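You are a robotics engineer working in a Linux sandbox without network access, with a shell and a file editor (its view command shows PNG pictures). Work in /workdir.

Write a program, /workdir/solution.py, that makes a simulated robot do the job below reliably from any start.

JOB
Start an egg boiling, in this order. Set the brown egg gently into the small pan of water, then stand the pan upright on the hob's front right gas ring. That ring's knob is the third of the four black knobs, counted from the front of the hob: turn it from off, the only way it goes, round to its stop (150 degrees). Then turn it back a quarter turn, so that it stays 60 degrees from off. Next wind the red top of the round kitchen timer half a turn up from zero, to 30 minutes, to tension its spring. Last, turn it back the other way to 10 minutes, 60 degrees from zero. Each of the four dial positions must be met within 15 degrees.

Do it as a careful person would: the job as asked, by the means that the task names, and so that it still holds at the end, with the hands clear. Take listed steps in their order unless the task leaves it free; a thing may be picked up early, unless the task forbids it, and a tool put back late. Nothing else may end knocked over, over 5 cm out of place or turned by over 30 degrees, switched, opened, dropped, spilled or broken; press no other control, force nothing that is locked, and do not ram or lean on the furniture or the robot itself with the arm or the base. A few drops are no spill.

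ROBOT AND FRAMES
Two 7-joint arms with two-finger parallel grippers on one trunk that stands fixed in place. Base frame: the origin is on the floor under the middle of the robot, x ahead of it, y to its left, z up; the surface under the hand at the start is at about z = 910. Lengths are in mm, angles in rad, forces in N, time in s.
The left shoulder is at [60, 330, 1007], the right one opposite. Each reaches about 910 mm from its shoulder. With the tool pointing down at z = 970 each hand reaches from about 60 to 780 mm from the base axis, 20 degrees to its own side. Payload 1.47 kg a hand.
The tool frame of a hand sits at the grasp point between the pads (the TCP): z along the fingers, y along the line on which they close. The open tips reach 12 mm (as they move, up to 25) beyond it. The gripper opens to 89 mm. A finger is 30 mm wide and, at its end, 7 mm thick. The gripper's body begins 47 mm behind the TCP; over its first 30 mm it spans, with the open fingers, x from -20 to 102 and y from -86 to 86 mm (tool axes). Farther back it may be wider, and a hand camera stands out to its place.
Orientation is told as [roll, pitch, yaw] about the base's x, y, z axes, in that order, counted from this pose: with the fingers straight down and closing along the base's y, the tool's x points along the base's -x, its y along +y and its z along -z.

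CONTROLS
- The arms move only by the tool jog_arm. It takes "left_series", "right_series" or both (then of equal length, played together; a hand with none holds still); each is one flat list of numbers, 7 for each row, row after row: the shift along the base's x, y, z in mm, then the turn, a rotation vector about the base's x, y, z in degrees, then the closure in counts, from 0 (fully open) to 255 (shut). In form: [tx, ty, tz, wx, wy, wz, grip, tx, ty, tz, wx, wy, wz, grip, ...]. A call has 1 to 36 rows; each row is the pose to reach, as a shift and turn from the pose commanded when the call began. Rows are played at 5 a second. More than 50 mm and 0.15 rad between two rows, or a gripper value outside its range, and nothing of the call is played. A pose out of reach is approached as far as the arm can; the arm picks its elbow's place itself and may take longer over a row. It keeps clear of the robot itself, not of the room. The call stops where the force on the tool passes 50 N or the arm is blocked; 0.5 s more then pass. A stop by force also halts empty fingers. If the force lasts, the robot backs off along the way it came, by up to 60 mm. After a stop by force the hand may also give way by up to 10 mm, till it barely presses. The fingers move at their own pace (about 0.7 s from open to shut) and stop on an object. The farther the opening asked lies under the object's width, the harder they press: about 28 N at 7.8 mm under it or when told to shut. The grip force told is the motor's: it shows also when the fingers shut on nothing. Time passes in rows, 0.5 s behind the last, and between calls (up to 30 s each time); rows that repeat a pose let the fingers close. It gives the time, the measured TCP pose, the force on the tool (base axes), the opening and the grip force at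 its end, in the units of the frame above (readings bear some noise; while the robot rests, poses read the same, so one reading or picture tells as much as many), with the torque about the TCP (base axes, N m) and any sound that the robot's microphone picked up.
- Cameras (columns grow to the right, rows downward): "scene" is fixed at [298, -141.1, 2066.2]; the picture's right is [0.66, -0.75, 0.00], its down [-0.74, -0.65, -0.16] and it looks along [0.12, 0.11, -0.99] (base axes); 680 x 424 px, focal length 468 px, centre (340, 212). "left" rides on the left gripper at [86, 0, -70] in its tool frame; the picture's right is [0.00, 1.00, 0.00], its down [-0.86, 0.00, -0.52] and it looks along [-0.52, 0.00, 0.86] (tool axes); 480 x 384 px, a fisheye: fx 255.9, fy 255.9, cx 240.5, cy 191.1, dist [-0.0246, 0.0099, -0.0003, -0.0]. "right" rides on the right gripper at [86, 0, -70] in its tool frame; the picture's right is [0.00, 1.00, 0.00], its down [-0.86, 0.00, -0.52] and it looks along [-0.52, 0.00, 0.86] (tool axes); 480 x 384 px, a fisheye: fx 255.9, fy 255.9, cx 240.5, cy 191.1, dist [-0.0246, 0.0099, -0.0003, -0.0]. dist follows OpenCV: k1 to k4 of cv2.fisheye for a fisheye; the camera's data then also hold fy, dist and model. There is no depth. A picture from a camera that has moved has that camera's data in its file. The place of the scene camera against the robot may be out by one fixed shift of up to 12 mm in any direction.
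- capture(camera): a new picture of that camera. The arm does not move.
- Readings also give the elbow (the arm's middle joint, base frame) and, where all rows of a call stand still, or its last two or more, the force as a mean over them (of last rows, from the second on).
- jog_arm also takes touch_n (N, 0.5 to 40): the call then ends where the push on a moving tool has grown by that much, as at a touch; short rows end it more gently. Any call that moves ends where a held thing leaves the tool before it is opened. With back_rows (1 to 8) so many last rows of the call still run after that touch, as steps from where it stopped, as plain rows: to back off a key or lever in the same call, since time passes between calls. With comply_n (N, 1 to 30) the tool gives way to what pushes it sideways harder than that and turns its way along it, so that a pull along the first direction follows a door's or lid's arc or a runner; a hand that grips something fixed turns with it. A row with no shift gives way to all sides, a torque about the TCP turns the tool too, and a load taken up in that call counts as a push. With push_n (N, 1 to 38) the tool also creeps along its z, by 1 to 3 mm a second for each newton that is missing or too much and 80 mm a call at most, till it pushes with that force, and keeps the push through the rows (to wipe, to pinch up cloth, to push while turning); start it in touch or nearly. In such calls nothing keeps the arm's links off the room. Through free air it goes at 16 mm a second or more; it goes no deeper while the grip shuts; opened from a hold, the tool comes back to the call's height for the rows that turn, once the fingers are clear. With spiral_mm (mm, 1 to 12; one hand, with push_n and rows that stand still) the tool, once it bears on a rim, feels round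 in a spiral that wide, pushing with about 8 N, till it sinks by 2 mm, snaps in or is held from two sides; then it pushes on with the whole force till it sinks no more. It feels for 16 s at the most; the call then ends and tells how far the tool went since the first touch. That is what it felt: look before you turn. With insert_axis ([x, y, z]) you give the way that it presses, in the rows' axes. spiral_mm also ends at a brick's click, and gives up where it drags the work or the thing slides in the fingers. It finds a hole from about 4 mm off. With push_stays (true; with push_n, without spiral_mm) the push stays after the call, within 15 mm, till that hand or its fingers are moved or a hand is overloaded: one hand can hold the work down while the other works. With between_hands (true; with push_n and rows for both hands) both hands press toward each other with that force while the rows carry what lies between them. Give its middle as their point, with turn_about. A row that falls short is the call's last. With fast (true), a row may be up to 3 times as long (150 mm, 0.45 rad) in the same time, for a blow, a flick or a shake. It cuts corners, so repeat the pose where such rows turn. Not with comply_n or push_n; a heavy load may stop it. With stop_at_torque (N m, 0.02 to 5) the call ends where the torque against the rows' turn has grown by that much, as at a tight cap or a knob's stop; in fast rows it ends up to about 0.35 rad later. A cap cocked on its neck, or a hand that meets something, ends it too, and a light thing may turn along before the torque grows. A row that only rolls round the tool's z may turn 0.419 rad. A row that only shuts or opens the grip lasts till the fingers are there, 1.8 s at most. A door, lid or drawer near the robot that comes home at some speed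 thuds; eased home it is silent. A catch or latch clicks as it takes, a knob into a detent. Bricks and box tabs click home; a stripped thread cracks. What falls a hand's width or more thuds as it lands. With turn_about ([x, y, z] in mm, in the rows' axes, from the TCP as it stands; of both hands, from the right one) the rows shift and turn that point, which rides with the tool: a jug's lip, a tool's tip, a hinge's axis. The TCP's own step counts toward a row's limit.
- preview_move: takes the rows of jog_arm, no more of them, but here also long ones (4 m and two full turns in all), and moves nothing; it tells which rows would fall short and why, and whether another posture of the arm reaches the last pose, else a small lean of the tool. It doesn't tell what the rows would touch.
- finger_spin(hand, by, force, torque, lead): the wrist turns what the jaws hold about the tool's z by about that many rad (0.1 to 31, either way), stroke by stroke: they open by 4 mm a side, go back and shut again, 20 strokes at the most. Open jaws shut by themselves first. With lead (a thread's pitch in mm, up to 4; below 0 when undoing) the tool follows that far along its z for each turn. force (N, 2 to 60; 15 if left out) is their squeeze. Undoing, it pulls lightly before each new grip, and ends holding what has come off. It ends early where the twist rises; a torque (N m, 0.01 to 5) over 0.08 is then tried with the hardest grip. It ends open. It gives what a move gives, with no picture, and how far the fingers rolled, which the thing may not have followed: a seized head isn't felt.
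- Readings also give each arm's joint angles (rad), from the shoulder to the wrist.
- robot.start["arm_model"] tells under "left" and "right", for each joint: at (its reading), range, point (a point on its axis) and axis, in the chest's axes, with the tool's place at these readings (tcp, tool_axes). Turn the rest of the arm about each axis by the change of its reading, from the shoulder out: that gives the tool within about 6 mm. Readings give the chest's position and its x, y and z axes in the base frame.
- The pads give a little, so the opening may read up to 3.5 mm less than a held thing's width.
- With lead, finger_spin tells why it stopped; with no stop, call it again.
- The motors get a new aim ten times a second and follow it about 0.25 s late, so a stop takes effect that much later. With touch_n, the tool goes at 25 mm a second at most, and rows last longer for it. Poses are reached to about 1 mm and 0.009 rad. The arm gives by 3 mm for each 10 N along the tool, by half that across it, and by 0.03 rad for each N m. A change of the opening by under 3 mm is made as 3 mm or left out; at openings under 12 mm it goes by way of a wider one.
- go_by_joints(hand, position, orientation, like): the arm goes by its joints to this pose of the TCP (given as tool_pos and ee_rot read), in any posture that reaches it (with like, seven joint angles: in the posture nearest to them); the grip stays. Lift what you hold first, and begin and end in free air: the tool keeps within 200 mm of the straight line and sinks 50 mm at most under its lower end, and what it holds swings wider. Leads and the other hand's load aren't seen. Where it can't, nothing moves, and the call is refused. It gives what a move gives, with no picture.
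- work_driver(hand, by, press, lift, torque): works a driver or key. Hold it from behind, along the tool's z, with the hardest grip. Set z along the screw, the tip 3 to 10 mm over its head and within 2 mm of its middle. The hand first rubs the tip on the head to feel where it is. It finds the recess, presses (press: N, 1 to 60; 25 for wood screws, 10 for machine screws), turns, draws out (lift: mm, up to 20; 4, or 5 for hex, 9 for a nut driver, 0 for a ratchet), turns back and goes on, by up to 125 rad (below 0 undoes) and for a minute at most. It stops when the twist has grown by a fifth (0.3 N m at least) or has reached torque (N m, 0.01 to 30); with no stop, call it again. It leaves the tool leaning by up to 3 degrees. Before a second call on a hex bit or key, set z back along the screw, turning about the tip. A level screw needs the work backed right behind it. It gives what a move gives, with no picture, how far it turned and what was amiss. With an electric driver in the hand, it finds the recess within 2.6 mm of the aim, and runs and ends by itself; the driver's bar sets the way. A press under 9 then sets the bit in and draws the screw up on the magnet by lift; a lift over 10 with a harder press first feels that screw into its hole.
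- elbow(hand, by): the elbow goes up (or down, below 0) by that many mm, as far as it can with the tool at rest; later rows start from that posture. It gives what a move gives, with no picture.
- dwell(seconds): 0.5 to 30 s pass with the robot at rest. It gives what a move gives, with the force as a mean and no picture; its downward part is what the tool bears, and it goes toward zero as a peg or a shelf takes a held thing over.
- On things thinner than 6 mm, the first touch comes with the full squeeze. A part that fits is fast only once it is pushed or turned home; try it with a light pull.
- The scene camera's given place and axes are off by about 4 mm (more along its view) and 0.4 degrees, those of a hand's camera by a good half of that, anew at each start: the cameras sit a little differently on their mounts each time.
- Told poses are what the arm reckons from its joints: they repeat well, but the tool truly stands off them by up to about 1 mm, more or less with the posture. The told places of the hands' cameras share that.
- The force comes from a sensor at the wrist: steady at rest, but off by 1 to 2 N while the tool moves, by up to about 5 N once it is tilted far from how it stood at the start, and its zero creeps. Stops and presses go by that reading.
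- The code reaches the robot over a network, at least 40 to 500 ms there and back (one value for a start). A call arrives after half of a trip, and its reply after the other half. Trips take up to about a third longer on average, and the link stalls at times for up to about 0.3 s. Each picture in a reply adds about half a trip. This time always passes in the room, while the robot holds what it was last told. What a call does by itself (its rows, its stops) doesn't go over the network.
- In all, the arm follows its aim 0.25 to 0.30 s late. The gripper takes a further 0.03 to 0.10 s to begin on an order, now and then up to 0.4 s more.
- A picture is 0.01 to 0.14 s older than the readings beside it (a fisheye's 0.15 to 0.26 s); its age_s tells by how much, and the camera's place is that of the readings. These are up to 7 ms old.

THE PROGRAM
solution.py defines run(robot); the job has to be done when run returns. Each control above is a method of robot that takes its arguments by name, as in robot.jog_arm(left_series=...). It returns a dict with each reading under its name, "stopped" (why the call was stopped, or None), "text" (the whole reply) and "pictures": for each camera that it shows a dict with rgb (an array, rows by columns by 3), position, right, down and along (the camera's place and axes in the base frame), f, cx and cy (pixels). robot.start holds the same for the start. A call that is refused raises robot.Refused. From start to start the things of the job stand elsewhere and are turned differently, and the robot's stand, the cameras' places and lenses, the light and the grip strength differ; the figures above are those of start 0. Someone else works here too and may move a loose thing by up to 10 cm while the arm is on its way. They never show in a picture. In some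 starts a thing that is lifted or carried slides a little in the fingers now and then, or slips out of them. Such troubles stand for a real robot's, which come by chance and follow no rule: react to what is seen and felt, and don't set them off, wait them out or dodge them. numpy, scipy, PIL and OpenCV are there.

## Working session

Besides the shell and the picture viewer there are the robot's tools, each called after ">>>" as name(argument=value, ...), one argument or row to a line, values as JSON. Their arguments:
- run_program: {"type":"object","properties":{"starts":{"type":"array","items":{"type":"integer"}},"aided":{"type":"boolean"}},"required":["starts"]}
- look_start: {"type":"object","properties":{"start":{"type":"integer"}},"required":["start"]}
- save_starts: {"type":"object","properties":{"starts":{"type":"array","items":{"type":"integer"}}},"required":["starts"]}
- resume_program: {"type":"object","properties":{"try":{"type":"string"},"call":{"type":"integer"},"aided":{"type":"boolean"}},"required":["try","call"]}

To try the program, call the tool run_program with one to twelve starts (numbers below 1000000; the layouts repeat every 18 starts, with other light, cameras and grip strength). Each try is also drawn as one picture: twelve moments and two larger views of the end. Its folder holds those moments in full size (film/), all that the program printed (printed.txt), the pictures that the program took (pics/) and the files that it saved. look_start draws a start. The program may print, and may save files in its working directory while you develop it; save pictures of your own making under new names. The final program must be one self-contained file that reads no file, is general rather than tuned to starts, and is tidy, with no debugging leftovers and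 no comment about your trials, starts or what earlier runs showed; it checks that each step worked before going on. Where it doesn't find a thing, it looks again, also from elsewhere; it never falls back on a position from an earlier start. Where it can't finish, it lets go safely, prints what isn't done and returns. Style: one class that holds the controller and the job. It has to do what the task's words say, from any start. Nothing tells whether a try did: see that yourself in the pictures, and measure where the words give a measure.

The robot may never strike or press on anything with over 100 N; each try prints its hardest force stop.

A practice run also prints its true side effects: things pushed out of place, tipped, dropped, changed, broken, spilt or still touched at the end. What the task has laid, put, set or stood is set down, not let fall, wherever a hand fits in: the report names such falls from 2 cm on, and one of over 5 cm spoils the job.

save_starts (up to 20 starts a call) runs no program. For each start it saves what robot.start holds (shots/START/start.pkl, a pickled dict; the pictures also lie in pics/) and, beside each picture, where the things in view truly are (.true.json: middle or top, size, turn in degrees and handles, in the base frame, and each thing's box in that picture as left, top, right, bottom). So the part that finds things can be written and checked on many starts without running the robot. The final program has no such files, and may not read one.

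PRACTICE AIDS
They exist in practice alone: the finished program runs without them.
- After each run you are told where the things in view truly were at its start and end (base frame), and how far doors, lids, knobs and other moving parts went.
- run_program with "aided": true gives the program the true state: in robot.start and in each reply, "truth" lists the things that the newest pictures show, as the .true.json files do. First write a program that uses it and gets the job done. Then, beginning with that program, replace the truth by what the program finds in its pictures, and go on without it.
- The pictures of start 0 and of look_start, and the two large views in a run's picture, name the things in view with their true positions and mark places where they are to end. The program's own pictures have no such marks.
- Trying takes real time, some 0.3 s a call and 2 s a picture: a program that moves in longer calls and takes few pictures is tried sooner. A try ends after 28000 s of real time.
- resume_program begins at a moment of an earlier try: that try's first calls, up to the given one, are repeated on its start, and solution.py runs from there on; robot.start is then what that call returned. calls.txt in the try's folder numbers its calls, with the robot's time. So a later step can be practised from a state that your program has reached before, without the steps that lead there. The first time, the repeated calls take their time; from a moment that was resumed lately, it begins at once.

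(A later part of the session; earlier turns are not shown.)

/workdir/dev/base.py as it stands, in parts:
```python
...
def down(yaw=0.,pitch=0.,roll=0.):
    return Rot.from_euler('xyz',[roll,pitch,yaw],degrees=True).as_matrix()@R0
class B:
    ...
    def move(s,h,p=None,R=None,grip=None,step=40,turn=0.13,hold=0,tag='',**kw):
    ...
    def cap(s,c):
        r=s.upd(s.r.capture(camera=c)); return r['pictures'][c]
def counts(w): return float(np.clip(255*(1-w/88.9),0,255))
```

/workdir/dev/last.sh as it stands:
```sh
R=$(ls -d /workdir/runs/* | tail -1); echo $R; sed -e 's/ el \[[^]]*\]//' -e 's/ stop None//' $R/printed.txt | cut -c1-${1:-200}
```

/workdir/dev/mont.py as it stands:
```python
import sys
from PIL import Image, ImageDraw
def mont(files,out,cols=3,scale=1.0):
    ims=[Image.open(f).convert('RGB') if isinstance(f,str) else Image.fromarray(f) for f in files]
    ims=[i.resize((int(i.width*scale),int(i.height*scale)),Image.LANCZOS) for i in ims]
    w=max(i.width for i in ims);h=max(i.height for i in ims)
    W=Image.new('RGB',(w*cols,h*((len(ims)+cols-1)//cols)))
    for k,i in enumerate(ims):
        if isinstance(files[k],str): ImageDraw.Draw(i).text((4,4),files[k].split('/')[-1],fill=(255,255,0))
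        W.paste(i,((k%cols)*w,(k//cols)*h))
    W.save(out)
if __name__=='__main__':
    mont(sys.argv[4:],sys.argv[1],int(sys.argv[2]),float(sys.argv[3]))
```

```bash
cd /workdir; cat > dev/e4.py <<'E'
def run(robot):
    b=B(robot); h='right'
    def st(): b.cap('scene'); b.cap(h); print('    PAN',b.T['milk pan']['tilt'],b.T['milk pan_top']['top'],b.T['milk pan']['yaw'],'egg',b.T['egg']['centre'])
    st()
    pan=np.array([527,-193,915.]); hy=-58
    def U(a): return np.array([np.cos(np.radians(a)),np.sin(np.radians(a)),0])
    # rim grasp opposite the lip
    a=hy+90
    c=pan+U(a)*62
    b.move(h,[c[0],c[1],1040],down(hy),grip=counts(30)); st()
    b.move(h,[c[0],c[1],975],step=20,touch_n=6)
    b.move(h,grip=255,hold=3); st()
    b.move(h,hold=3)
    for z in (980,990,1010):
        b.move(h,[c[0],c[1],z],step=3,hold=3); st()
    b.r.dwell(seconds=5); st()
    b.move(h,[c[0],c[1],975],step=3,hold=3)
    b.move(h,grip=counts(30),hold=2)
    b.move(h,[c[0],c[1],1060]); st()
    pan=np.array(b.T['milk pan_top']['top']); u=U(b.T['milk pan']['yaw'])
    c=pan+u*105
    b.move(h,[c[0],c[1],1060],down(hy-90),grip=counts(55))
    b.move(h,[c[0],c[1],1060],down(hy-180),grip=counts(55))
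    b.move(h,[c[0],c[1],975],step=20,touch_n=6)
    b.move(h,grip=255,hold=3)
    for z in (990,1000,1010,1020,1030):
        b.move(h,[c[0],c[1],z],step=3,hold=3); st()
    b.r.dwell(seconds=5); st()
    b.move(h,R=down(hy-180,-10),turn=0.03,hold=3); st()
    b.r.dwell(seconds=5); st()
    b.move(h,[c[0],c[1],980],step=3,hold=3); st()
    b.move(h,grip=counts(55),hold=2)
    b.move(h,[c[0],c[1],1060]);st()
E
cat dev/base.py dev/e4.py > solution.py
```

```text
(no output)
```

>>> resume_program(
  try="003_start0",
  call=17,
  aided=true,
)

```text
start 0: the program ran to its end; ended at 109 s after 62 calls; force stops 0; side effects: none; picture: runs/005_start0/film.png
truly, at the start (base frame, mm): egg middle [301.0, -77.0, 929.0], turned -93.0 degrees; milk pan top [527.0, -193.0, 915.0], turned -58.0 degrees; milk pan middle [564.0, -258.0, 959.0], turned -58.0 degrees; front right gas ring top [480.0, 330.0, 953.0], turned -90.0 degrees; front right hob knob middle [550.0, 162.0, 929.0], turned to 0.0 degrees (shut 0.0, open 150.0); dial middle [436.0, 51.0, 958.0], turned to 0.0 degrees (shut 0.0, open 355.0); cork middle [370.0, -270.0, 928.0], turned -90.0 degrees; kitchen timer middle [436.0, 51.0, 927.0], turned -70.0 degrees; front left hob knob middle [410.0, 162.0, 929.0], turned to 0.0 degrees (shut 0.0, open 150.0); back left hob knob middle [480.0, 162.0, 929.0], turned to 0.0 degrees (shut 0.0, open 150.0); right pan support middle [600.0, 330.0, 935.0], turned -90.0 degrees; back right hob knob middle [620.0, 162.0, 929.0], turned to 0.0 degrees (shut 0.0, open 150.0)
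truly, at the end (base frame, mm): egg middle [512.0, -169.0, 934.0], turned -122.0 degrees; milk pan top [530.0, -192.0, 915.0], turned -58.0 degrees; milk pan middle [566.0, -258.0, 959.0], turned -58.0 degrees; front right gas ring top [480.0, 330.0, 953.0], turned -90.0 degrees; front right hob knob middle [550.0, 162.0, 929.0], turned to 0.0 degrees (shut 0.0, open 150.0); dial middle [436.0, 51.0, 958.0], turned to 0.0 degrees (shut 0.0, open 355.0); cork middle [370.0, -270.0, 928.0], turned -90.0 degrees; serving board middle [841.0, -340.0, 1062.0], turned -90.0 degrees; kitchen roll middle [750.0, 17.0, 1042.0], turned -90.0 degrees; front left hob knob middle [410.0, 162.0, 929.0], turned to 0.0 degrees (shut 0.0, open 150.0); kitchen roll holder middle [750.0, 17.0, 1058.0], turned -90.0 degrees; back left hob knob middle [480.0, 162.0, 929.0], turned to 0.0 degrees (shut 0.0, open 150.0); kitchen timer middle [436.0, 51.0, 927.0], turned -70.0 degrees; right pan support middle [600.0, 330.0, 935.0], turned -90.0 degrees; back right hob knob middle [620.0, 162.0, 929.0], turned to 0.0 degrees (shut 0.0, open 150.0)
truly, parts that move: front right hob knob turns from 0 (shut) to 150 (open) degrees: 0 at the start, 0 to 0 on the way, 0 at the end; dial turns from 0 (shut) to 355 (open) degrees: 0 at the start, 0 to 0 on the way, 0 at the end; front left hob knob turns from 0 (shut) to 150 (open) degrees: 0 at the start, 0 to 0 on the way, 0 at the end; back left hob knob turns from 0 (shut) to 150 (open) degrees: 0 at the start, 0 to 0 on the way, 0 at the end; back right hob knob turns from 0 (shut) to 150 (open) degrees: 0 at the start, 0 to 0 on the way, 0 at the end
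585.7, -280.2, 988.4] rot [  0.    0.3 121.7] F [-0.4, 0.2, -4.8] M [-0.15, -0.15, 0.0] w 24.7 gf 27.7 q [ 1.    0.31 -1.03  1.75  0.28  1.23  0.92] el [161.0, -257.0, 1276.9] stop None
    PAN 5 [534.0, -195.0, 920.0] -58.0 egg [505.0, -207.0, 939.0]
 right t 73.2 pos [585.8, -279.9, 1000.5] rot [  0.3  -0.2 121.7] F [0.0, -0.8, -4.5] M [-0.24, -0.23, 0.01] w 24.7 gf 27.9 q [ 0.98  0.31 -1.02  1.71  0.28  1.28  0.92] el [162.1, -258.1, 1277.0] stop None
    PAN 10 [536.0, -199.0, 925.0] -58.0 egg [506.0, -209.0, 944.0]
 right t 75.8 pos [585.7, -280.0, 1010.1] rot [  0.   -0.1 121.8] F [-0.4, 0.0, -5.7] M [-0.32, -0.23, 0.02] w 24.7 gf 28.0 q [ 0.98  0.3  -1.02  1.7   0.27  1.3   0.92] el [160.0, -260.8, 1279.0] stop None
    PAN 13 [539.0, -203.0, 929.0] -58.0 egg [522.0, -184.0, 944.0]
 right t 78.7 pos [585.7, -280.0, 1019.8] rot [ -0.1  -0.1 121.7] F [0.6, -0.3, -5.4] M [-0.34, -0.22, -0.03] w 24.7 gf 27.5 q [ 0.98  0.3  -1.02  1.68  0.26  1.32  0.93] el [159.2, -261.9, 1279.0] stop None
    PAN 17 [542.0, -207.0, 933.0] -58.0 egg [523.0, -167.0, 940.0]
 right t 81.4 pos [586.0, -279.9, 1029.1] rot [  0.    0.2 121.8] F [-0.1, 0.1, -7.5] M [-0.51, -0.32, 0.0] w 24.7 gf 27.9 q [ 0.98  0.29 -1.03  1.65  0.25  1.34  0.93] el [159.0, -263.0, 1280.0] stop None
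    PAN 20 [544.0, -211.0, 938.0] -58.0 egg [525.0, -170.0, 944.0]
    PAN 20 [544.0, -211.0, 938.0] -58.0 egg [525.0, -170.0, 943.0]
 right t 91.5 pos [585.2, -280.0, 1030.3] rot [  0.1  -9.9 121.9] F [0.1, -0.1, -7.2] M [-0.52, -0.31, 0.01] w 24.7 gf 28.3 q [ 0.8   0.38 -0.96  1.53  0.44  1.52  0.82] el [184.9, -263.0, 1268.0] stop None
    PAN 9 [535.0, -199.0, 955.0] -58.0 egg [516.0, -160.0, 968.0]
    PAN 10 [535.0, -199.0, 955.0] -58.0 egg [516.0, -160.0, 968.0]
 right t 103.1 pos [584.6, -280.4, 982.6] rot [  0.1 -11.4 121.9] F [1.1, -1.8, -1.0] M [0.21, 0.07, -0.02] w 24.7 gf 27.7 q [ 0.81  0.41 -0.97  1.64  0.49  1.42  0.77] el [191.0, -253.9, 1262.9] stop None
    PAN 3 [530.0, -192.0, 918.0] -58.0 egg [512.0, -155.0, 936.0]
 right t 107.0 pos [585.6, -279.7, 982.4] rot [  0.1 -10.3 122.1] F [-0.1, -0.3, 0.1] M [0.03, -0.02, 0.0] w 55.1 gf 0.2 q [ 0.83  0.41 -0.97  1.64  0.48  1.4   0.78] el [189.0, -254.0, 1264.1] stop None
 right t 108.1 pos [584.8, -279.8, 1060.0] rot [ -0.1 -10.1 121.9] F [0.1, 0.0, -0.1] M [0.0, 0.02, 0.01] w 55.1 gf 0.1 q [ 0.78  0.38 -0.97  1.44  0.44  1.6   0.83] el [187.0, -265.2, 1268.8] stop None
    PAN 0 [530.0, -192.0, 915.0] -58.0 egg [512.0, -169.0, 934.0]
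```

```bash
cd /workdir; bash dev/last.sh 130
```

```text
/workdir/runs/005_start0
    PAN 0 [527.0, -193.0, 915.0] -58.0 egg [527.0, -193.0, 934.0]
 right t 24.9 pos [580.0, -159.8, 1040.1] rot [ -0.2   0.  -58.2] F [0.0, -0.6, 0.9] M [0.08, 0.0, 0.0] w 29.9 gf 0.0 q [ 0.79  0.
    PAN 0 [527.0, -193.0, 915.0] -58.0 egg [527.0, -193.0, 934.0]
 right t 28.8 pos [579.6, -160.2, 975.2] rot [ -0.1   0.1 -58.1] F [-0.2, -0.3, -0.1] M [0.04, -0.02, 0.0] w 29.9 gf 0.0 q [ 0.83 
 right t 30.7 pos [579.7, -159.8, 975.5] rot [ -0.9   0.  -57.8] F [1.9, 0.5, 1.4] M [-0.19, 0.36, 0.11] w 9.1 gf 27.9 q [ 0.83  0
    PAN 0 [526.0, -194.0, 915.0] -58.0 egg [527.0, -193.0, 935.0]
 right t 32.8 pos [579.6, -159.7, 975.5] rot [ -0.9   0.  -57.8] F [2.2, 0.6, 1.5] M [-0.3, 0.28, 0.13] w 9.1 gf 28.0 q [ 0.83  0.
 right t 34.5 pos [579.2, -160.2, 978.8] rot [ -0.4   0.1 -57.9] F [-0.3, -1.1, -3.0] M [0.0, 0.11, 0.09] w 9.1 gf 28.0 q [ 0.83  
    PAN 2 [527.0, -193.0, 917.0] -58.0 egg [526.0, -193.0, 936.0]
 right t 37.2 pos [580.2, -159.9, 989.5] rot [ -0.2   0.3 -58. ] F [-1.2, -0.9, -4.2] M [0.14, 0.05, 0.0] w 8.3 gf 27.8 q [ 0.83  
    PAN 7 [532.0, -188.0, 922.0] -58.0 egg [500.0, -214.0, 939.0]
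 right t 40.5 pos [580.1, -159.8, 1009.8] rot [  0.2  -0.2 -58.1] F [-0.1, -0.2, -7.4] M [0.37, -0.34, 0.01] w 8.3 gf 28.2 q [ 0.8
    PAN 8 [533.0, -188.0, 942.0] -58.0 egg [503.0, -216.0, 957.0]
    PAN 8 [533.0, -188.0, 942.0] -58.0 egg [503.0, -216.0, 957.0]
 right t 51.1 pos [581.0, -159.0, 978.0] rot [ -1.1  -0.4 -58. ] F [1.7, 1.6, 0.7] M [-0.16, 0.11, 0.04] w 9.1 gf 28.0 q [ 0.81  0
 right t 53.5 pos [580.6, -159.9, 978.8] rot [ -2.6  -0.4 -58. ] F [-0.3, -0.2, 0.0] M [0.03, -0.05, 0.01] w 30.4 gf 0.1 q [ 0.8  
 right t 54.8 pos [579.7, -159.5, 1059.6] rot [  0.    0.1 -58. ] F [-0.1, -0.1, -0.5] M [0.02, -0.01, 0.0] w 30.4 gf 0.2 q [ 0.78
    PAN 0 [528.0, -192.0, 915.0] -57.0 egg [501.0, -211.0, 934.0]
 right t 58.7 pos [585.4, -280.0, 1059.9] rot [   0.     0.1 -148.3] F [-0.3, 0.5, -0.1] M [-0.07, -0.05, 0.01] w 55.1 gf 0.0 q [ 
 right t 62.1 pos [585.3, -279.9, 1060.4] rot [  0.    0.1 121.9] F [0.0, 0.0, -0.4] M [0.0, 0.0, 0.01] w 55.1 gf 0.0 q [ 0.99  0.
 right t 66.2 pos [584.9, -279.7, 974.2] rot [  0.    0.2 122. ] F [-0.2, -0.1, -0.2] M [0.02, -0.03, 0.0] w 55.1 gf 0.0 q [ 1.   
 right t 68.2 pos [584.6, -280.2, 974.7] rot [  0.2   0.1 122.3] F [-2.2, -1.8, 0.5] M [0.09, 0.08, 0.22] w 24.7 gf 27.6 q [ 0.99 
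 right t 70.5 pos [585.7, -280.2, 988.4] rot [  0.    0.3 121.7] F [-0.4, 0.2, -4.8] M [-0.15, -0.15, 0.0] w 24.7 gf 27.7 q [ 1.  
    PAN 5 [534.0, -195.0, 920.0] -58.0 egg [505.0, -207.0, 939.0]
 right t 73.2 pos [585.8, -279.9, 1000.5] rot [  0.3  -0.2 121.7] F [0.0, -0.8, -4.5] M [-0.24, -0.23, 0.01] w 24.7 gf 27.9 q [ 0.
    PAN 10 [536.0, -199.0, 925.0] -58.0 egg [506.0, -209.0, 944.0]
 right t 75.8 pos [585.7, -280.0, 1010.1] rot [  0.   -0.1 121.8] F [-0.4, 0.0, -5.7] M [-0.32, -0.23, 0.02] w 24.7 gf 28.0 q [ 0.
    PAN 13 [539.0, -203.0, 929.0] -58.0 egg [522.0, -184.0, 944.0]
 right t 78.7 pos [585.7, -280.0, 1019.8] rot [ -0.1  -0.1 121.7] F [0.6, -0.3, -5.4] M [-0.34, -0.22, -0.03] w 24.7 gf 27.5 q [ 0
    PAN 17 [542.0, -207.0, 933.0] -58.0 egg [523.0, -167.0, 940.0]
 right t 81.4 pos [586.0, -279.9, 1029.1] rot [  0.    0.2 121.8] F [-0.1, 0.1, -7.5] M [-0.51, -0.32, 0.0] w 24.7 gf 27.9 q [ 0.9
    PAN 20 [544.0, -211.0, 938.0] -58.0 egg [525.0, -170.0, 944.0]
    PAN 20 [544.0, -211.0, 938.0] -58.0 egg [525.0, -170.0, 943.0]
 right t 91.5 pos [585.2, -280.0, 1030.3] rot [  0.1  -9.9 121.9] F [0.1, -0.1, -7.2] M [-0.52, -0.31, 0.01] w 24.7 gf 28.3 q [ 0.
    PAN 9 [535.0, -199.0, 955.0] -58.0 egg [516.0, -160.0, 968.0]
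    PAN 10 [535.0, -199.0, 955.0] -58.0 egg [516.0, -160.0, 968.0]
 right t 103.1 pos [584.6, -280.4, 982.6] rot [  0.1 -11.4 121.9] F [1.1, -1.8, -1.0] M [0.21, 0.07, -0.02] w 24.7 gf 27.7 q [ 0.8
    PAN 3 [530.0, -192.0, 918.0] -58.0 egg [512.0, -155.0, 936.0]
 right t 107.0 pos [585.6, -279.7, 982.4] rot [  0.1 -10.3 122.1] F [-0.1, -0.3, 0.1] M [0.03, -0.02, 0.0] w 55.1 gf 0.2 q [ 0.83 
 right t 108.1 pos [584.8, -279.8, 1060.0] rot [ -0.1 -10.1 121.9] F [0.1, 0.0, -0.1] M [0.0, 0.02, 0.01] w 55.1 gf 0.1 q [ 0.78  
    PAN 0 [530.0, -192.0, 915.0] -58.0 egg [512.0, -169.0, 934.0]
```

```bash
cd /workdir; cat > dev/e5.py <<'E'
def run(robot):
    b=B(robot); h='right'
    def st(): b.cap('scene'); b.cap(h); print('    PAN',b.T['milk pan']['tilt'],b.T['milk pan_top']['top'],b.T['milk pan']['yaw'],'egg',b.T['egg']['centre'])
    pan=np.array([527,-193,915.]); hy=-58
    def U(a): return np.array([np.cos(np.radians(a)),np.sin(np.radians(a)),0])
    c=pan+U(hy)*105
    R=down(hy,30)
    b.move(h,[c[0],c[1],1040],R,grip=counts(50)); st()
    b.move(h,[c[0],c[1],965],step=20,touch_n=3); st()
    z0=b.cmd[h][0][2]
    b.move(h,grip=255,hold=3); st()
    for z in (10,20,30,45):
        b.move(h,[c[0],c[1],z0+z],step=3,hold=3); st()
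    b.r.dwell(seconds=10); st()
    b.move(h,[c[0]-100,c[1],z0+60],step=20,hold=3); st()
    b.move(h,[c[0],c[1],z0+45],step=20,hold=3); st()
    b.move(h,[c[0],c[1],z0+2],step=3,hold=3); st()
    b.move(h,grip=counts(50),hold=2)
    b.move(h,[c[0],c[1],1040]); st()
E
cat dev/base.py dev/e5.py > solution.py
```

```text
(no output)
```

>>> resume_program(
  try="003_start0",
  call=17,
  aided=true,
)

```text
start 0: the program ran to its end; ended at 71 s after 37 calls; force stops 0; side effects: none; picture: runs/006_start0/film.png
truly, at the start (base frame, mm): egg middle [301.0, -77.0, 929.0], turned -93.0 degrees; milk pan top [527.0, -193.0, 915.0], turned -58.0 degrees; milk pan middle [564.0, -258.0, 959.0], turned -58.0 degrees; front right gas ring top [480.0, 330.0, 953.0], turned -90.0 degrees; front right hob knob middle [550.0, 162.0, 929.0], turned to 0.0 degrees (shut 0.0, open 150.0); dial middle [436.0, 51.0, 958.0], turned to 0.0 degrees (shut 0.0, open 355.0); cork middle [370.0, -270.0, 928.0], turned -90.0 degrees; kitchen timer middle [436.0, 51.0, 927.0], turned -70.0 degrees; front left hob knob middle [410.0, 162.0, 929.0], turned to 0.0 degrees (shut 0.0, open 150.0); back left hob knob middle [480.0, 162.0, 929.0], turned to 0.0 degrees (shut 0.0, open 150.0); right pan support middle [600.0, 330.0, 935.0], turned -90.0 degrees; back right hob knob middle [620.0, 162.0, 929.0], turned to 0.0 degrees (shut 0.0, open 150.0)
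truly, at the end (base frame, mm): egg middle [527.0, -192.0, 934.0], turned -137.0 degrees; milk pan top [528.0, -194.0, 915.0], turned -58.0 degrees; milk pan middle [565.0, -259.0, 959.0], turned -58.0 degrees; front right gas ring top [480.0, 330.0, 953.0], turned -90.0 degrees; front right hob knob middle [550.0, 162.0, 929.0], turned to 0.0 degrees (shut 0.0, open 150.0); dial middle [436.0, 51.0, 958.0], turned to 0.0 degrees (shut 0.0, open 355.0); cork middle [370.0, -270.0, 928.0], turned -90.0 degrees; serving board middle [841.0, -340.0, 1062.0], turned -90.0 degrees; kitchen roll middle [750.0, 17.0, 1042.0], turned -90.0 degrees; front left hob knob middle [410.0, 162.0, 929.0], turned to 0.0 degrees (shut 0.0, open 150.0); kitchen roll holder middle [750.0, 17.0, 1058.0], turned -90.0 degrees; back left hob knob middle [480.0, 162.0, 929.0], turned to 0.0 degrees (shut 0.0, open 150.0); kitchen timer middle [436.0, 51.0, 927.0], turned -70.0 degrees; right pan support middle [600.0, 330.0, 935.0], turned -90.0 degrees; back right hob knob middle [620.0, 162.0, 929.0], turned to 0.0 degrees (shut 0.0, open 150.0)
truly, parts that move: front right hob knob turns from 0 (shut) to 150 (open) degrees: 0 at the start, 0 to 0 on the way, 0 at the end; dial turns from 0 (shut) to 355 (open) degrees: 0 at the start, 0 to 0 on the way, 0 at the end; front left hob knob turns from 0 (shut) to 150 (open) degrees: 0 at the start, 0 to 0 on the way, 0 at the end; back left hob knob turns from 0 (shut) to 150 (open) degrees: 0 at the start, 0 to 0 on the way, 0 at the end; back right hob knob turns from 0 (shut) to 150 (open) degrees: 0 at the start, 0 to 0 on the way, 0 at the end
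27.0, -193.0, 915.0] -58.0 egg [527.0, -193.0, 934.0]
 right t 34.4 pos [582.8, -281.9, 972.8] rot [ -0.2  28.9 -58.1] F [0.3, -0.1, -7.4] M [-0.54, -0.31, 0.01] w 24.4 gf 28.3 q [ 0.4   0.5  -0.66  1.46  0.64  1.67 -2.44] el [236.1, -290.0, 1243.8] stop None
    PAN 2 [529.0, -195.0, 918.0] -58.0 egg [528.0, -194.0, 938.0]
 right t 37.1 pos [583.0, -282.0, 985.2] rot [ -0.2  29.8 -58.2] F [0.1, -0.1, -7.2] M [-0.52, -0.32, 0.02] w 24.4 gf 28.1 q [ 0.38  0.5  -0.65  1.42  0.65  1.71 -2.43] el [236.9, -292.9, 1243.0] stop None
    PAN 2 [529.0, -195.0, 932.0] -58.0 egg [529.0, -194.0, 952.0]
 right t 39.8 pos [583.6, -281.9, 994.5] rot [ -0.2  29.8 -58.2] F [0.0, -0.2, -7.4] M [-0.52, -0.34, -0.01] w 24.4 gf 27.8 q [ 0.38  0.5  -0.65  1.4   0.65  1.74 -2.42] el [237.0, -293.8, 1244.2] stop None
    PAN 2 [529.0, -194.0, 942.0] -58.0 egg [529.0, -193.0, 961.0]
 right t 42.7 pos [583.6, -282.1, 1009.7] rot [ -0.2  29.8 -58.2] F [0.2, 0.0, -7.2] M [-0.56, -0.32, 0.01] w 24.4 gf 27.5 q [ 0.36  0.5  -0.65  1.36  0.64  1.77 -2.4 ] el [235.9, -297.0, 1244.1] stop None
    PAN 2 [529.0, -195.0, 957.0] -58.0 egg [529.0, -193.0, 976.0]
    PAN 2 [529.0, -195.0, 957.0] -58.0 egg [529.0, -193.0, 976.0]
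 right t 57.2 pos [483.2, -282.2, 1025.0] rot [ -0.2  30.  -58.3] F [0.1, -0.2, -7.1] M [-0.54, -0.34, 0.0] w 24.4 gf 27.8 q [ 0.56  0.08 -0.71  1.82  0.44  1.62 -2.34] el [132.1, -325.2, 1296.0] stop None
    PAN 1 [429.0, -195.0, 973.0] -58.0 egg [428.0, -193.0, 992.0]
 right t 61.1 pos [582.6, -281.7, 1010.2] rot [ -0.2  30.  -58.3] F [0.1, 0.1, -7.3] M [-0.56, -0.34, 0.01] w 24.4 gf 27.7 q [ 0.4   0.51 -0.7   1.36  0.67  1.78 -2.42] el [237.0, -291.8, 1243.0] stop None
    PAN 1 [528.0, -194.0, 958.0] -58.0 egg [528.0, -193.0, 977.0]
 right t 66.0 pos [582.3, -281.4, 967.9] rot [ -0.2  30.3 -58.3] F [-0.4, 0.3, -6.0] M [-0.41, -0.29, -0.01] w 24.4 gf 27.7 q [ 0.4   0.52 -0.68  1.46  0.67  1.69 -2.46] el [240.0, -288.9, 1240.1] stop None
    PAN 1 [528.0, -194.0, 916.0] -58.0 egg [527.0, -192.0, 935.0]
 right t 68.9 pos [582.4, -281.1, 967.2] rot [ -0.1  29.8 -58.2] F [-0.1, -0.2, 0.1] M [0.02, -0.02, -0.01] w 49.9 gf 0.0 q [ 0.41  0.52 -0.68  1.47  0.66  1.68 -2.46] el [238.9, -288.0, 1241.0] stop None
 right t 70.0 pos [582.9, -281.4, 1039.9] rot [ -0.1  29.7 -58.3] F [0.3, -0.2, -0.1] M [0.03, 0.03, 0.0] w 49.9 gf 0.0 q [ 0.35  0.49 -0.66  1.28  0.65  1.84 -2.37] el [236.1, -299.1, 1245.0] stop None
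    PAN 0 [528.0, -194.0, 915.0] -58.0 egg [527.0, -192.0, 934.0]
```

```bash
cd /workdir; bash dev/last.sh 135 | head -22; ls runs/006_start0/pics | grep right.png | tr '\n' ' '
```

```text
/workdir/runs/006_start0
 right t 24.9 pos [583.1, -281.2, 1040.6] rot [  0.3  30.  -57.8] F [0.1, -0.2, 0.2] M [0.01, 0.02, 0.0] w 49.9 gf 0.0 q [ 0.34  0.49 -
    PAN 0 [527.0, -193.0, 915.0] -58.0 egg [527.0, -193.0, 934.0]
 right t 29.2 pos [581.9, -281.5, 964.9] rot [  0.2  29.9 -58. ] F [0.0, -0.3, 0.1] M [0.02, 0.0, -0.01] w 49.9 gf 0.0 q [ 0.4   0.51 -
    PAN 0 [527.0, -193.0, 915.0] -58.0 egg [527.0, -193.0, 934.0]
 right t 31.8 pos [581.9, -281.8, 965.2] rot [  0.2  29.9 -57.9] F [0.6, -0.4, 0.1] M [0.06, -0.02, 0.04] w 24.4 gf 28.4 q [ 0.4   0.51
    PAN 0 [527.0, -193.0, 915.0] -58.0 egg [527.0, -193.0, 934.0]
 right t 34.4 pos [582.8, -281.9, 972.8] rot [ -0.2  28.9 -58.1] F [0.3, -0.1, -7.4] M [-0.54, -0.31, 0.01] w 24.4 gf 28.3 q [ 0.4   0.
    PAN 2 [529.0, -195.0, 918.0] -58.0 egg [528.0, -194.0, 938.0]
 right t 37.1 pos [583.0, -282.0, 985.2] rot [ -0.2  29.8 -58.2] F [0.1, -0.1, -7.2] M [-0.52, -0.32, 0.02] w 24.4 gf 28.1 q [ 0.38  0.
    PAN 2 [529.0, -195.0, 932.0] -58.0 egg [529.0, -194.0, 952.0]
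 right t 39.8 pos [583.6, -281.9, 994.5] rot [ -0.2  29.8 -58.2] F [0.0, -0.2, -7.4] M [-0.52, -0.34, -0.01] w 24.4 gf 27.8 q [ 0.38  0
    PAN 2 [529.0, -194.0, 942.0] -58.0 egg [529.0, -193.0, 961.0]
 right t 42.7 pos [583.6, -282.1, 1009.7] rot [ -0.2  29.8 -58.2] F [0.2, 0.0, -7.2] M [-0.56, -0.32, 0.01] w 24.4 gf 27.5 q [ 0.36  0.
    PAN 2 [529.0, -195.0, 957.0] -58.0 egg [529.0, -193.0, 976.0]
    PAN 2 [529.0, -195.0, 957.0] -58.0 egg [529.0, -193.0, 976.0]
 right t 57.2 pos [483.2, -282.2, 1025.0] rot [ -0.2  30.  -58.3] F [0.1, -0.2, -7.1] M [-0.54, -0.34, 0.0] w 24.4 gf 27.8 q [ 0.56  0.
    PAN 1 [429.0, -195.0, 973.0] -58.0 egg [428.0, -193.0, 992.0]
 right t 61.1 pos [582.6, -281.7, 1010.2] rot [ -0.2  30.  -58.3] F [0.1, 0.1, -7.3] M [-0.56, -0.34, 0.01] w 24.4 gf 27.7 q [ 0.4   0.
    PAN 1 [528.0, -194.0, 958.0] -58.0 egg [528.0, -193.0, 977.0]
 right t 66.0 pos [582.3, -281.4, 967.9] rot [ -0.2  30.3 -58.3] F [-0.4, 0.3, -6.0] M [-0.41, -0.29, -0.01] w 24.4 gf 27.7 q [ 0.4   0
    PAN 1 [528.0, -194.0, 916.0] -58.0 egg [527.0, -192.0, 935.0]
025_right.png 028_right.png 031_right.png 034_right.png 037_right.png 040_right.png 043_right.png 047_right.png 050_right.png 053_right.png 056_right.png 060_right.png 
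```

```bash
cd /workdir; P=runs/006_start0/pics; python3 - <<'E'
import sys; sys.path.insert(0,'/workdir/dev')
from geo import *
from mont import mont
P='/workdir/runs/006_start0/pics/'
g=lambda f:(255*(np.array(Image.open(P+f).convert('RGB'))/255)**.65).astype(np.uint8)
mont([g('025_right.png'),g('028_right.png'),g('043_right.png')],'/workdir/dev/m.png',3)
E
```

```text
(no output)
```

View /workdir/dev/m.png

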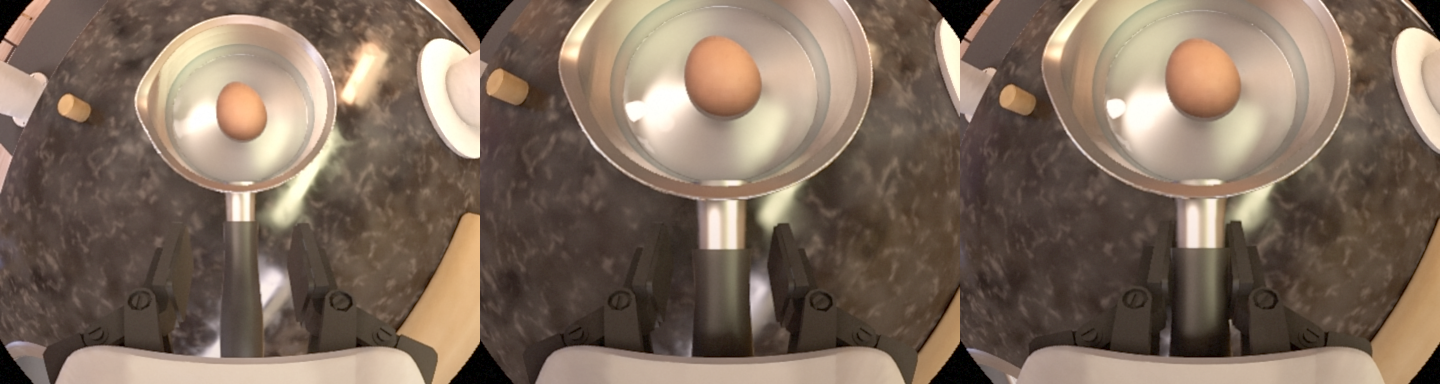

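```bash
cd /workdir; cat > dev/e6.py <<'E'
def run(robot):
    b=B(robot); h='right'
    def st(h): b.cap('scene'); b.cap(h); print('    knob',b.T['front right hob knob']['now'],'dial',b.T['dial']['now'],b.T['kitchen timer']['yaw'],b.T['kitchen timer']['centre'])
    pan=np.array([527,-193,915.]); hy=-58
    def U(a): return np.array([np.cos(np.radians(a)),np.sin(np.radians(a)),0])
    c=pan+U(hy)*105
    for th,w in ((30,32),(30,50),(38,32),(38,50)):
        b.move(h,[c[0],c[1],1000 if w!=32 or th!=30 else 1040],down(hy,th),grip=counts(w))
        b.move(h,[c[0],c[1],945],step=4,touch_n=2.5,tag='TOUCH')
        b.move(h,[c[0],c[1],1000])
    b.move(h,[c[0],c[1],1060])
    tm=np.array([436,51,0.]); kn=np.array([550,162,0.])
    b.move(h,tm+[0,0,1050],down(-20),grip=0); st(h)
    b.move(h,tm+[0,0,968],step=20,touch_n=5)
    b.move(h,grip=counts(54),hold=3); st(h)
    for y in (-30,-50,-80,-140,-200):
        b.move(h,R=down(y),turn=0.1,hold=3); st(h)
    for y in (-190,-170,-140,-80):
        b.move(h,R=down(y),turn=0.1,hold=3); st(h)
    b.move(h,grip=0,hold=2); st(h)
    b.move(h,tm+[0,0,1050]); st(h)
    b.move(h,[350,-250,1100],down(-45))
    h='left'
    b.move(h,[400,200,1150],down(85),grip=counts(50))
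    b.move(h,kn+[0,0,1030],down(170)); st(h)
    b.move(h,kn+[0,0,945],step=20,touch_n=5)
    b.move(h,grip=counts(24),hold=3); st(h)
    for y in (160,140,110,60,30):
        b.move(h,R=down(y),turn=0.1,hold=3); st(h)
    b.move(h,R=down(5),turn=0.03,stop_at_torque=0.15); st(h)
    for y in (30,60,110):
        b.move(h,R=down(y),turn=0.1,hold=3); st(h)
    b.move(h,grip=counts(50),hold=2)
    b.move(h,kn+[0,0,1030]); st(h)
E
cat dev/base.py dev/e6.py > solution.py
```

```text
(no output)
```

>>> resume_program(
  try="003_start0",
  call=17,
  aided=true,
)

```text
start 0: the program ran to its end; ended at 136 s after 93 calls; force stops 0; side effects: none; picture: runs/007_start0/film.png
truly, at the start (base frame, mm): egg middle [301.0, -77.0, 929.0], turned -93.0 degrees; milk pan top [527.0, -193.0, 915.0], turned -58.0 degrees; milk pan middle [564.0, -258.0, 959.0], turned -58.0 degrees; front right gas ring top [480.0, 330.0, 953.0], turned -90.0 degrees; front right hob knob middle [550.0, 162.0, 929.0], turned to 0.0 degrees (shut 0.0, open 150.0); dial middle [436.0, 51.0, 958.0], turned to 0.0 degrees (shut 0.0, open 355.0); cork middle [370.0, -270.0, 928.0], turned -90.0 degrees; kitchen timer middle [436.0, 51.0, 927.0], turned -70.0 degrees; front left hob knob middle [410.0, 162.0, 929.0], turned to 0.0 degrees (shut 0.0, open 150.0); back left hob knob middle [480.0, 162.0, 929.0], turned to 0.0 degrees (shut 0.0, open 150.0); right pan support middle [600.0, 330.0, 935.0], turned -90.0 degrees; back right hob knob middle [620.0, 162.0, 929.0], turned to 0.0 degrees (shut 0.0, open 150.0)
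truly, at the end (base frame, mm): egg middle [526.0, -193.0, 934.0], turned -136.0 degrees; milk pan top [527.0, -194.0, 915.0], turned -57.0 degrees; milk pan middle [565.0, -258.0, 959.0], turned -57.0 degrees; front right gas ring top [480.0, 330.0, 953.0], turned -90.0 degrees; front right hob knob middle [550.0, 162.0, 929.0], turned to 55.4 degrees (shut 0.0, open 150.0); dial middle [436.0, 51.0, 958.0], turned to 0.0 degrees (shut 0.0, open 355.0); back right hob knob middle [620.0, 162.0, 929.0], turned to 0.0 degrees (shut 0.0, open 150.0); back left hob knob middle [480.0, 162.0, 929.0], turned to 0.0 degrees (shut 0.0, open 150.0); front left hob knob middle [410.0, 162.0, 929.0], turned to 0.0 degrees (shut 0.0, open 150.0); cork middle [370.0, -270.0, 928.0], turned -90.0 degrees; kitchen timer middle [436.0, 51.0, 927.0], turned -130.0 degrees; right pan support middle [600.0, 330.0, 935.0], turned -90.0 degrees; kitchen roll middle [750.0, 17.0, 1042.0], turned -90.0 degrees; kitchen roll holder middle [750.0, 17.0, 1058.0], turned -90.0 degrees; left pan support middle [600.0, 575.0, 935.0], turned -90.0 degrees
truly, parts that move: front right hob knob turns from 0 (shut) to 150 (open) degrees: 0 at the start, 0 to 149 on the way, 55.4 at the end; dial turns from 0 (shut) to 355 (open) degrees: 0 at the start, 0 to 2.6 on the way, 0 at the end; front left hob knob turns from 0 (shut) to 150 (open) degrees: 0 at the start, 0 to 0 on the way, 0 at the end; back left hob knob turns from 0 (shut) to 150 (open) degrees: 0 at the start, 0 to 0 on the way, 0 at the end; back right hob knob turns from 0 (shut) to 150 (open) degrees: 0 at the start, 0 to 0 on the way, 0 at the end
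[550.3, 162.0, 945.0] rot [  0.    0.1 109.9] F [-0.2, 0.0, 0.7] M [-0.12, 0.16, -0.04] w 31.7 gf 27.7 q [ 0.65  0.19 -0.35  1.89  0.08  1.08 -0.95] el [152.9, 281.0, 1286.0] stop None
   TEXT ['heard: click']
    knob 59.9 dial 0.0 -130.0 [436.0, 51.0, 927.0]
 left t 116.1 pos [550.5, 162.0, 944.9] rot [ 0.   0.1 60. ] F [1.0, -0.1, 0.9] M [0.16, 0.44, -0.05] w 31.2 gf 28.3 q [ 0.57  0.18 -0.25  1.88  0.05  1.08 -1.8 ] el [155.0, 284.9, 1286.0] stop None
    knob 109.5 dial 0.0 -130.0 [436.0, 51.0, 927.0]
 left t 119.2 pos [550.4, 162.2, 944.9] rot [-0.1  0.1 29.9] F [-0.3, 0.4, 0.2] M [-0.35, -0.37, -0.08] w 31.2 gf 27.4 q [ 0.52  0.18 -0.2   1.88  0.04  1.08 -2.32] el [156.0, 287.9, 1286.0] stop None
    knob 139.3 dial 0.0 -130.0 [436.0, 51.0, 927.0]
   OFF
 left t 122.3 pos [550.3, 162.1, 944.9] rot [-0.1 -0.2 18.1] F [-0.8, 0.2, 1.6] M [0.33, 0.24, -0.01] w 31.2 gf 27.0 q [ 0.5   0.18 -0.18  1.89  0.04  1.07 -2.52] el [154.9, 289.0, 1285.7] stop stopped in row 9 (left hand): the torque grew by the amount asked; the commanded pose is now the measured one
   TEXT ['heard: click', 'stopped in row 9 (left hand): the torque grew by the amount asked; the commanded pose is now the measured one']
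    knob 149.0 dial 0.0 -130.0 [436.0, 51.0, 927.0]
 left t 124.8 pos [550.3, 162.2, 944.9] rot [-0.1 -0.2 30.4] F [0.8, -0.2, 0.2] M [-0.22, -0.33, -0.08] w 31.2 gf 27.2 q [ 0.51  0.18 -0.19  1.89  0.04  1.07 -2.31] el [155.0, 288.1, 1285.9] stop None
    knob 136.2 dial 0.0 -130.0 [436.0, 51.0, 927.0]
 left t 128.0 pos [550.3, 162.3, 944.8] rot [ 0.  -0.2 60.1] F [-0.9, 0.7, 2.1] M [0.08, 0.39, -0.08] w 30.7 gf 26.8 q [ 0.53  0.18 -0.22  1.89  0.04  1.08 -1.79] el [155.0, 287.0, 1286.0] stop None
    knob 106.0 dial 0.0 -130.0 [436.0, 51.0, 927.0]
 left t 131.6 pos [550.0, 162.4, 944.8] rot [  0.1  -0.1 110.1] F [0.6, -0.1, 0.2] M [0.2, -0.22, 0.02] w 30.7 gf 26.7 q [ 0.58  0.19 -0.27  1.88  0.05  1.08 -0.93] el [155.0, 285.0, 1285.2] stop None
   TEXT ['heard: click']
    knob 55.5 dial 0.0 -130.0 [436.0, 51.0, 927.0]
 left t 133.7 pos [550.0, 162.5, 944.8] rot [  0.2  -0.1 110.5] F [0.3, -0.2, 0.3] M [0.03, 0.03, -0.01] w 49.7 gf 0.1 q [ 0.58  0.19 -0.27  1.88  0.06  1.08 -0.92] el [155.0, 285.0, 1285.2] stop None
 left t 135.1 pos [550.0, 161.9, 1030.0] rot [  0.    0.  110.5] F [0.2, 0.0, -0.1] M [0.0, 0.01, -0.01] w 49.7 gf 0.1 q [ 0.57  0.14 -0.26  1.7   0.04  1.31 -0.91] el [144.2, 292.1, 1289.8] stop None
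    knob 55.4 dial 0.0 -130.0 [436.0, 51.0, 927.0]
```

```bash
cd /workdir; bash dev/last.sh 300 | sed -e 's/ q \[[^]]*\]//' | awk 'NR<=14 && !/TOUCH/ {next} {print}' | cut -c1-150
```

```text
TOUCH right t 30.1 pos [583.1, -282.0, 961.7] rot [  0.1  29.6 -58. ] F [-0.3, 0.5, 1.5] M [-0.11, -0.06, -0.01] w 32.0 gf 0.0 stop stopped in row 22 
TOUCH right t 34.9 pos [582.7, -281.2, 961.7] rot [  0.   30.  -58.1] F [-0.2, 0.9, 2.0] M [-0.18, -0.08, 0.02] w 49.9 gf 0.1 stop stopped in row 12 (
TOUCH right t 39.3 pos [582.2, -282.2, 976.6] rot [ -0.4  38.  -58.3] F [0.1, 0.4, 1.6] M [-0.1, -0.07, 0.02] w 32.5 gf 0.1 stop stopped in row 8 (rig
   TEXT ["stopped in row 8 (right hand): the force on the tool changed by as much as was asked; the commanded pose now lies on the row's line, as far 
 right t 40.2 pos [582.5, -282.0, 998.8] rot [ -0.5  38.2 -58.4] F [0.2, -0.2, -0.2] M [0.04, 0.03, 0.0] w 32.0 gf 0.0
 right t 41.1 pos [582.4, -282.2, 999.7] rot [  0.2  38.4 -58. ] F [0.1, -0.3, 0.2] M [0.02, 0.0, -0.01] w 50.4 gf 0.0
   OFF
TOUCH right t 43.4 pos [582.7, -282.2, 976.6] rot [  0.2  38.1 -57.9] F [0.4, 0.3, 1.5] M [-0.09, -0.04, 0.05] w 49.9 gf 0.1 stop stopped in row 8 (ri
   TEXT ["stopped in row 8 (right hand): the force on the tool changed by as much as was asked; the commanded pose now lies on the row's line, as far 
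 right t 44.5 pos [582.5, -281.8, 999.6] rot [  0.2  38.3 -58. ] F [0.0, -0.3, 0.3] M [0.0, -0.02, -0.01] w 49.9 gf 0.1
 right t 45.6 pos [582.5, -281.4, 1059.8] rot [  0.2  38.3 -58. ] F [0.1, -0.2, 0.2] M [0.0, 0.0, 0.0] w 49.9 gf 0.1
 right t 48.4 pos [436.0, 50.4, 1050.2] rot [  0.    0.3 -20.1] F [0.2, -0.3, -0.2] M [0.04, 0.02, -0.01] w 88.9 gf 0.0
    knob 0.0 dial 0.0 -70.0 [436.0, 51.0, 927.0]
 right t 53.0 pos [435.8, 50.9, 967.8] rot [  0.1   0.4 -20. ] F [-0.3, -0.2, 0.3] M [0.03, -0.05, 0.01] w 88.9 gf 0.0
 right t 54.9 pos [435.9, 50.9, 968.1] rot [  0.1   0.4 -20. ] F [-0.3, 0.1, 0.1] M [0.03, -0.06, 0.02] w 61.9 gf 27.7
    knob 0.0 dial 0.0 -70.0 [436.0, 51.0, 927.0]
 right t 57.2 pos [435.8, 51.0, 968.1] rot [  0.1   0.4 -29.9] F [-0.5, 0.2, 0.2] M [0.02, -0.05, 0.01] w 61.9 gf 27.6
    knob 0.0 dial 0.1 -80.0 [436.0, 51.0, 927.0]
 right t 59.9 pos [436.1, 50.8, 968.1] rot [  0.1   0.3 -50.1] F [-0.1, 0.3, 0.0] M [0.0, 0.01, 0.0] w 61.9 gf 27.3
    knob 0.0 dial 0.2 -100.0 [436.0, 51.0, 927.0]
 right t 63.0 pos [435.5, 51.3, 968.2] rot [  0.1   0.2 -80.1] F [-0.7, -0.1, -0.1] M [0.02, -0.03, 0.0] w 61.9 gf 27.6
    knob 0.0 dial 0.5 -130.0 [436.0, 52.0, 927.0]
 right t 67.1 pos [435.5, 50.7, 968.2] rot [   0.2    0.3 -140.1] F [0.3, -0.1, 0.0] M [-0.09, -0.07, 0.02] w 61.9 gf 26.9
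    knob 0.0 dial 1.3 171.0 [436.0, 51.0, 927.0]
 right t 71.2 pos [436.0, 51.1, 968.2] rot [  0.2   0.4 160.1] F [-0.3, -0.1, 0.0] M [-0.02, -0.01, 0.0] w 61.6 gf 26.7
    knob 0.0 dial 2.6 113.0 [436.0, 51.0, 927.0]
 right t 73.5 pos [435.9, 50.8, 968.3] rot [  0.1   0.3 170. ] F [-0.6, 0.2, -0.2] M [-0.02, 0.01, -0.01] w 61.6 gf 27.0
    knob 0.0 dial 0.9 121.0 [436.0, 51.0, 927.0]
 right t 76.2 pos [435.7, 51.4, 968.3] rot [   0.1    0.3 -169.8] F [-0.3, 0.1, 0.0] M [0.0, -0.02, 0.0] w 61.6 gf 27.2
    knob 0.0 dial -0.0 140.0 [436.0, 52.0, 927.0]
 right t 79.5 pos [435.6, 51.0, 968.2] rot [   0.2    0.2 -140. ] F [-0.6, 0.5, 0.0] M [0.0, 0.01, -0.01] w 61.6 gf 27.7
    knob 0.0 dial 0.0 170.0 [436.0, 51.0, 927.0]
 right t 83.6 pos [436.0, 51.1, 968.1] rot [  0.    0.5 -80.1] F [0.0, 0.2, -0.2] M [-0.05, -0.03, 0.01] w 61.6 gf 27.5
    knob 0.0 dial 0.0 -130.0 [436.0, 51.0, 927.0]
 right t 85.7 pos [436.0, 51.1, 968.1] rot [  0.    0.5 -80.1] F [0.1, 0.2, -0.1] M [-0.03, 0.01, 0.01] w 88.9 gf 0.0
    knob 0.0 dial 0.0 -130.0 [436.0, 51.0, 927.0]
 right t 87.8 pos [435.6, 51.1, 1050.9] rot [  0.1   0.5 -80.1] F [-0.2, -0.2, -0.1] M [0.03, -0.02, 0.0] w 88.9 gf 0.0
    knob 0.0 dial 0.0 -130.0 [436.0, 51.0, 927.0]
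 right t 91.5 pos [349.8, -248.9, 1099.9] rot [ -0.1   0.4 -44.8] F [-0.2, 0.0, 0.2] M [0.0, -0.02, 0.0] w 88.9 gf 0.1
 left t 94.6 pos [399.7, 199.8, 1149.5] rot [ 0.2 -0.1 85.2] F [-0.2, 0.0, 0.5] M [0.0, -0.04, 0.0] w 49.9 gf 0.2
 left t 97.9 pos [550.0, 162.3, 1030.0] rot [  0.1   0.1 170.2] F [0.1, -0.1, 0.0] M [0.01, 0.01, -0.01] w 49.9 gf 0.1
    knob 0.0 dial 0.0 -130.0 [436.0, 51.0, 927.0]
 left t 102.6 pos [550.0, 161.7, 944.9] rot [  0.1   0.1 170.1] F [0.1, 0.0, 0.3] M [0.0, 0.01, -0.01] w 49.9 gf 0.0
 left t 104.3 pos [550.1, 161.9, 945.0] rot [  0.    0.1 170. ] F [-0.1, -0.2, 0.6] M [0.35, -0.01, 0.04] w 31.7 gf 27.5
    knob 0.0 dial 0.0 -130.0 [436.0, 51.0, 927.0]
 left t 106.6 pos [550.1, 161.9, 945.0] rot [  0.1   0.1 160.2] F [0.0, -0.6, 0.6] M [0.45, -0.06, 0.07] w 31.7 gf 28.5
    knob 9.8 dial 0.0 -130.0 [436.0, 51.0, 927.0]
 left t 109.3 pos [550.2, 162.0, 945.0] rot [  0.1   0.1 140. ] F [0.1, 0.1, 0.4] M [-0.32, 0.18, -0.07] w 31.7 gf 27.4
    knob 29.9 dial 0.0 -130.0 [436.0, 51.0, 927.0]
 left t 112.4 pos [550.3, 162.0, 945.0] rot [  0.    0.1 109.9] F [-0.2, 0.0, 0.7] M [-0.12, 0.16, -0.04] w 31.7 gf 27.7
   TEXT ['heard: click']
    knob 59.9 dial 0.0 -130.0 [436.0, 51.0, 927.0]
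 left t 116.1 pos [550.5, 162.0, 944.9] rot [ 0.   0.1 60. ] F [1.0, -0.1, 0.9] M [0.16, 0.44, -0.05] w 31.2 gf 28.3
    knob 109.5 dial 0.0 -130.0 [436.0, 51.0, 927.0]
 left t 119.2 pos [550.4, 162.2, 944.9] rot [-0.1  0.1 29.9] F [-0.3, 0.4, 0.2] M [-0.35, -0.37, -0.08] w 31.2 gf 27.4
    knob 139.3 dial 0.0 -130.0 [436.0, 51.0, 927.0]
   OFF
 left t 122.3 pos [550.3, 162.1, 944.9] rot [-0.1 -0.2 18.1] F [-0.8, 0.2, 1.6] M [0.33, 0.24, -0.01] w 31.2 gf 27.0 stop stopped in row 9 (left hand)
   TEXT ['heard: click', 'stopped in row 9 (left hand): the torque grew by the amount asked; the commanded pose is now the measured one']
    knob 149.0 dial 0.0 -130.0 [436.0, 51.0, 927.0]
 left t 124.8 pos [550.3, 162.2, 944.9] rot [-0.1 -0.2 30.4] F [0.8, -0.2, 0.2] M [-0.22, -0.33, -0.08] w 31.2 gf 27.2
    knob 136.2 dial 0.0 -130.0 [436.0, 51.0, 927.0]
 left t 128.0 pos [550.3, 162.3, 944.8] rot [ 0.  -0.2 60.1] F [-0.9, 0.7, 2.1] M [0.08, 0.39, -0.08] w 30.7 gf 26.8
    knob 106.0 dial 0.0 -130.0 [436.0, 51.0, 927.0]
 left t 131.6 pos [550.0, 162.4, 944.8] rot [  0.1  -0.1 110.1] F [0.6, -0.1, 0.2] M [0.2, -0.22, 0.02] w 30.7 gf 26.7
   TEXT ['heard: click']
    knob 55.5 dial 0.0 -130.0 [436.0, 51.0, 927.0]
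 left t 133.7 pos [550.0, 162.5, 944.8] rot [  0.2  -0.1 110.5] F [0.3, -0.2, 0.3] M [0.03, 0.03, -0.01] w 49.7 gf 0.1
 left t 135.1 pos [550.0, 161.9, 1030.0] rot [  0.    0.  110.5] F [0.2, 0.0, -0.1] M [0.0, 0.01, -0.01] w 49.7 gf 0.1
    knob 55.4 dial 0.0 -130.0 [436.0, 51.0, 927.0]
```

```bash
cd /workdir; cat > dev/e7.py <<'E'
def fold(a,lo): return (a-lo)%180+lo
def run(robot):
    b=B(robot); h='right'
    def st(h): b.cap(h); print('    dial',b.T['dial']['now'],b.T['kitchen timer']['yaw'],b.T['kitchen timer']['centre'])
    egg=np.array(b.T['egg']['centre'],float)
    y=fold(b.T['egg']['yaw']+90,-170)
    for w in (42,40,38,35,20):
        b.move(h,[egg[0],egg[1],1020],down(y),grip=counts(60),tag='x')
        b.move(h,[egg[0],egg[1],941],step=20,tag='x')
        b.move(h,grip=counts(w),hold=2,tag='W%d'%w)
        b.move(h,grip=counts(60),hold=2,tag='x'); b.cap(h); print(b.T['egg']['centre'])
    b.move(h,[egg[0],egg[1],1050],tag='x')
    tm=np.array(b.T['dial']['centre'],float)*[1,1,0]
    b.move(h,tm+[0,0,1050],down(-5),grip=counts(78)); st(h)
    b.move(h,tm+[0,0,968],step=20,touch_n=5)
    b.move(h,grip=counts(54),hold=3); st(h)
    b.move(h,hold=3,push_n=10); st(h)
    b.move(h,R=down(-95),turn=0.1,push_n=10); st(h)
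    b.move(h,hold=3); st(h)
    b.move(h,grip=counts(78),hold=2); st(h)
    b.move(h,tm+[0,0,968],down(-5),turn=0.14); st(h)
    b.move(h,grip=counts(54),hold=3); st(h)
    b.move(h,tm+[0,0,964],step=1,hold=3); st(h)
    b.move(h,R=down(-95),turn=0.1,hold=2); st(h)
    b.r.dwell(seconds=10); st(h)
    b.move(h,R=down(-5),turn=0.1,hold=2); st(h)
    b.move(h,grip=counts(78),hold=2); st(h)
    b.move(h,tm+[0,0,1050]); st(h)
    b.r.dwell(seconds=30); st(h)
    print(robot.preview_move(right_series=[100,0,0,0,0,0,0, 400,0,0,0,0,30,0]))
    print(robot.preview_move(right_series=[10,0,0,0,0,0,0]))
E
cat dev/base.py dev/e7.py > solution.py
```

```text
(no output)
```

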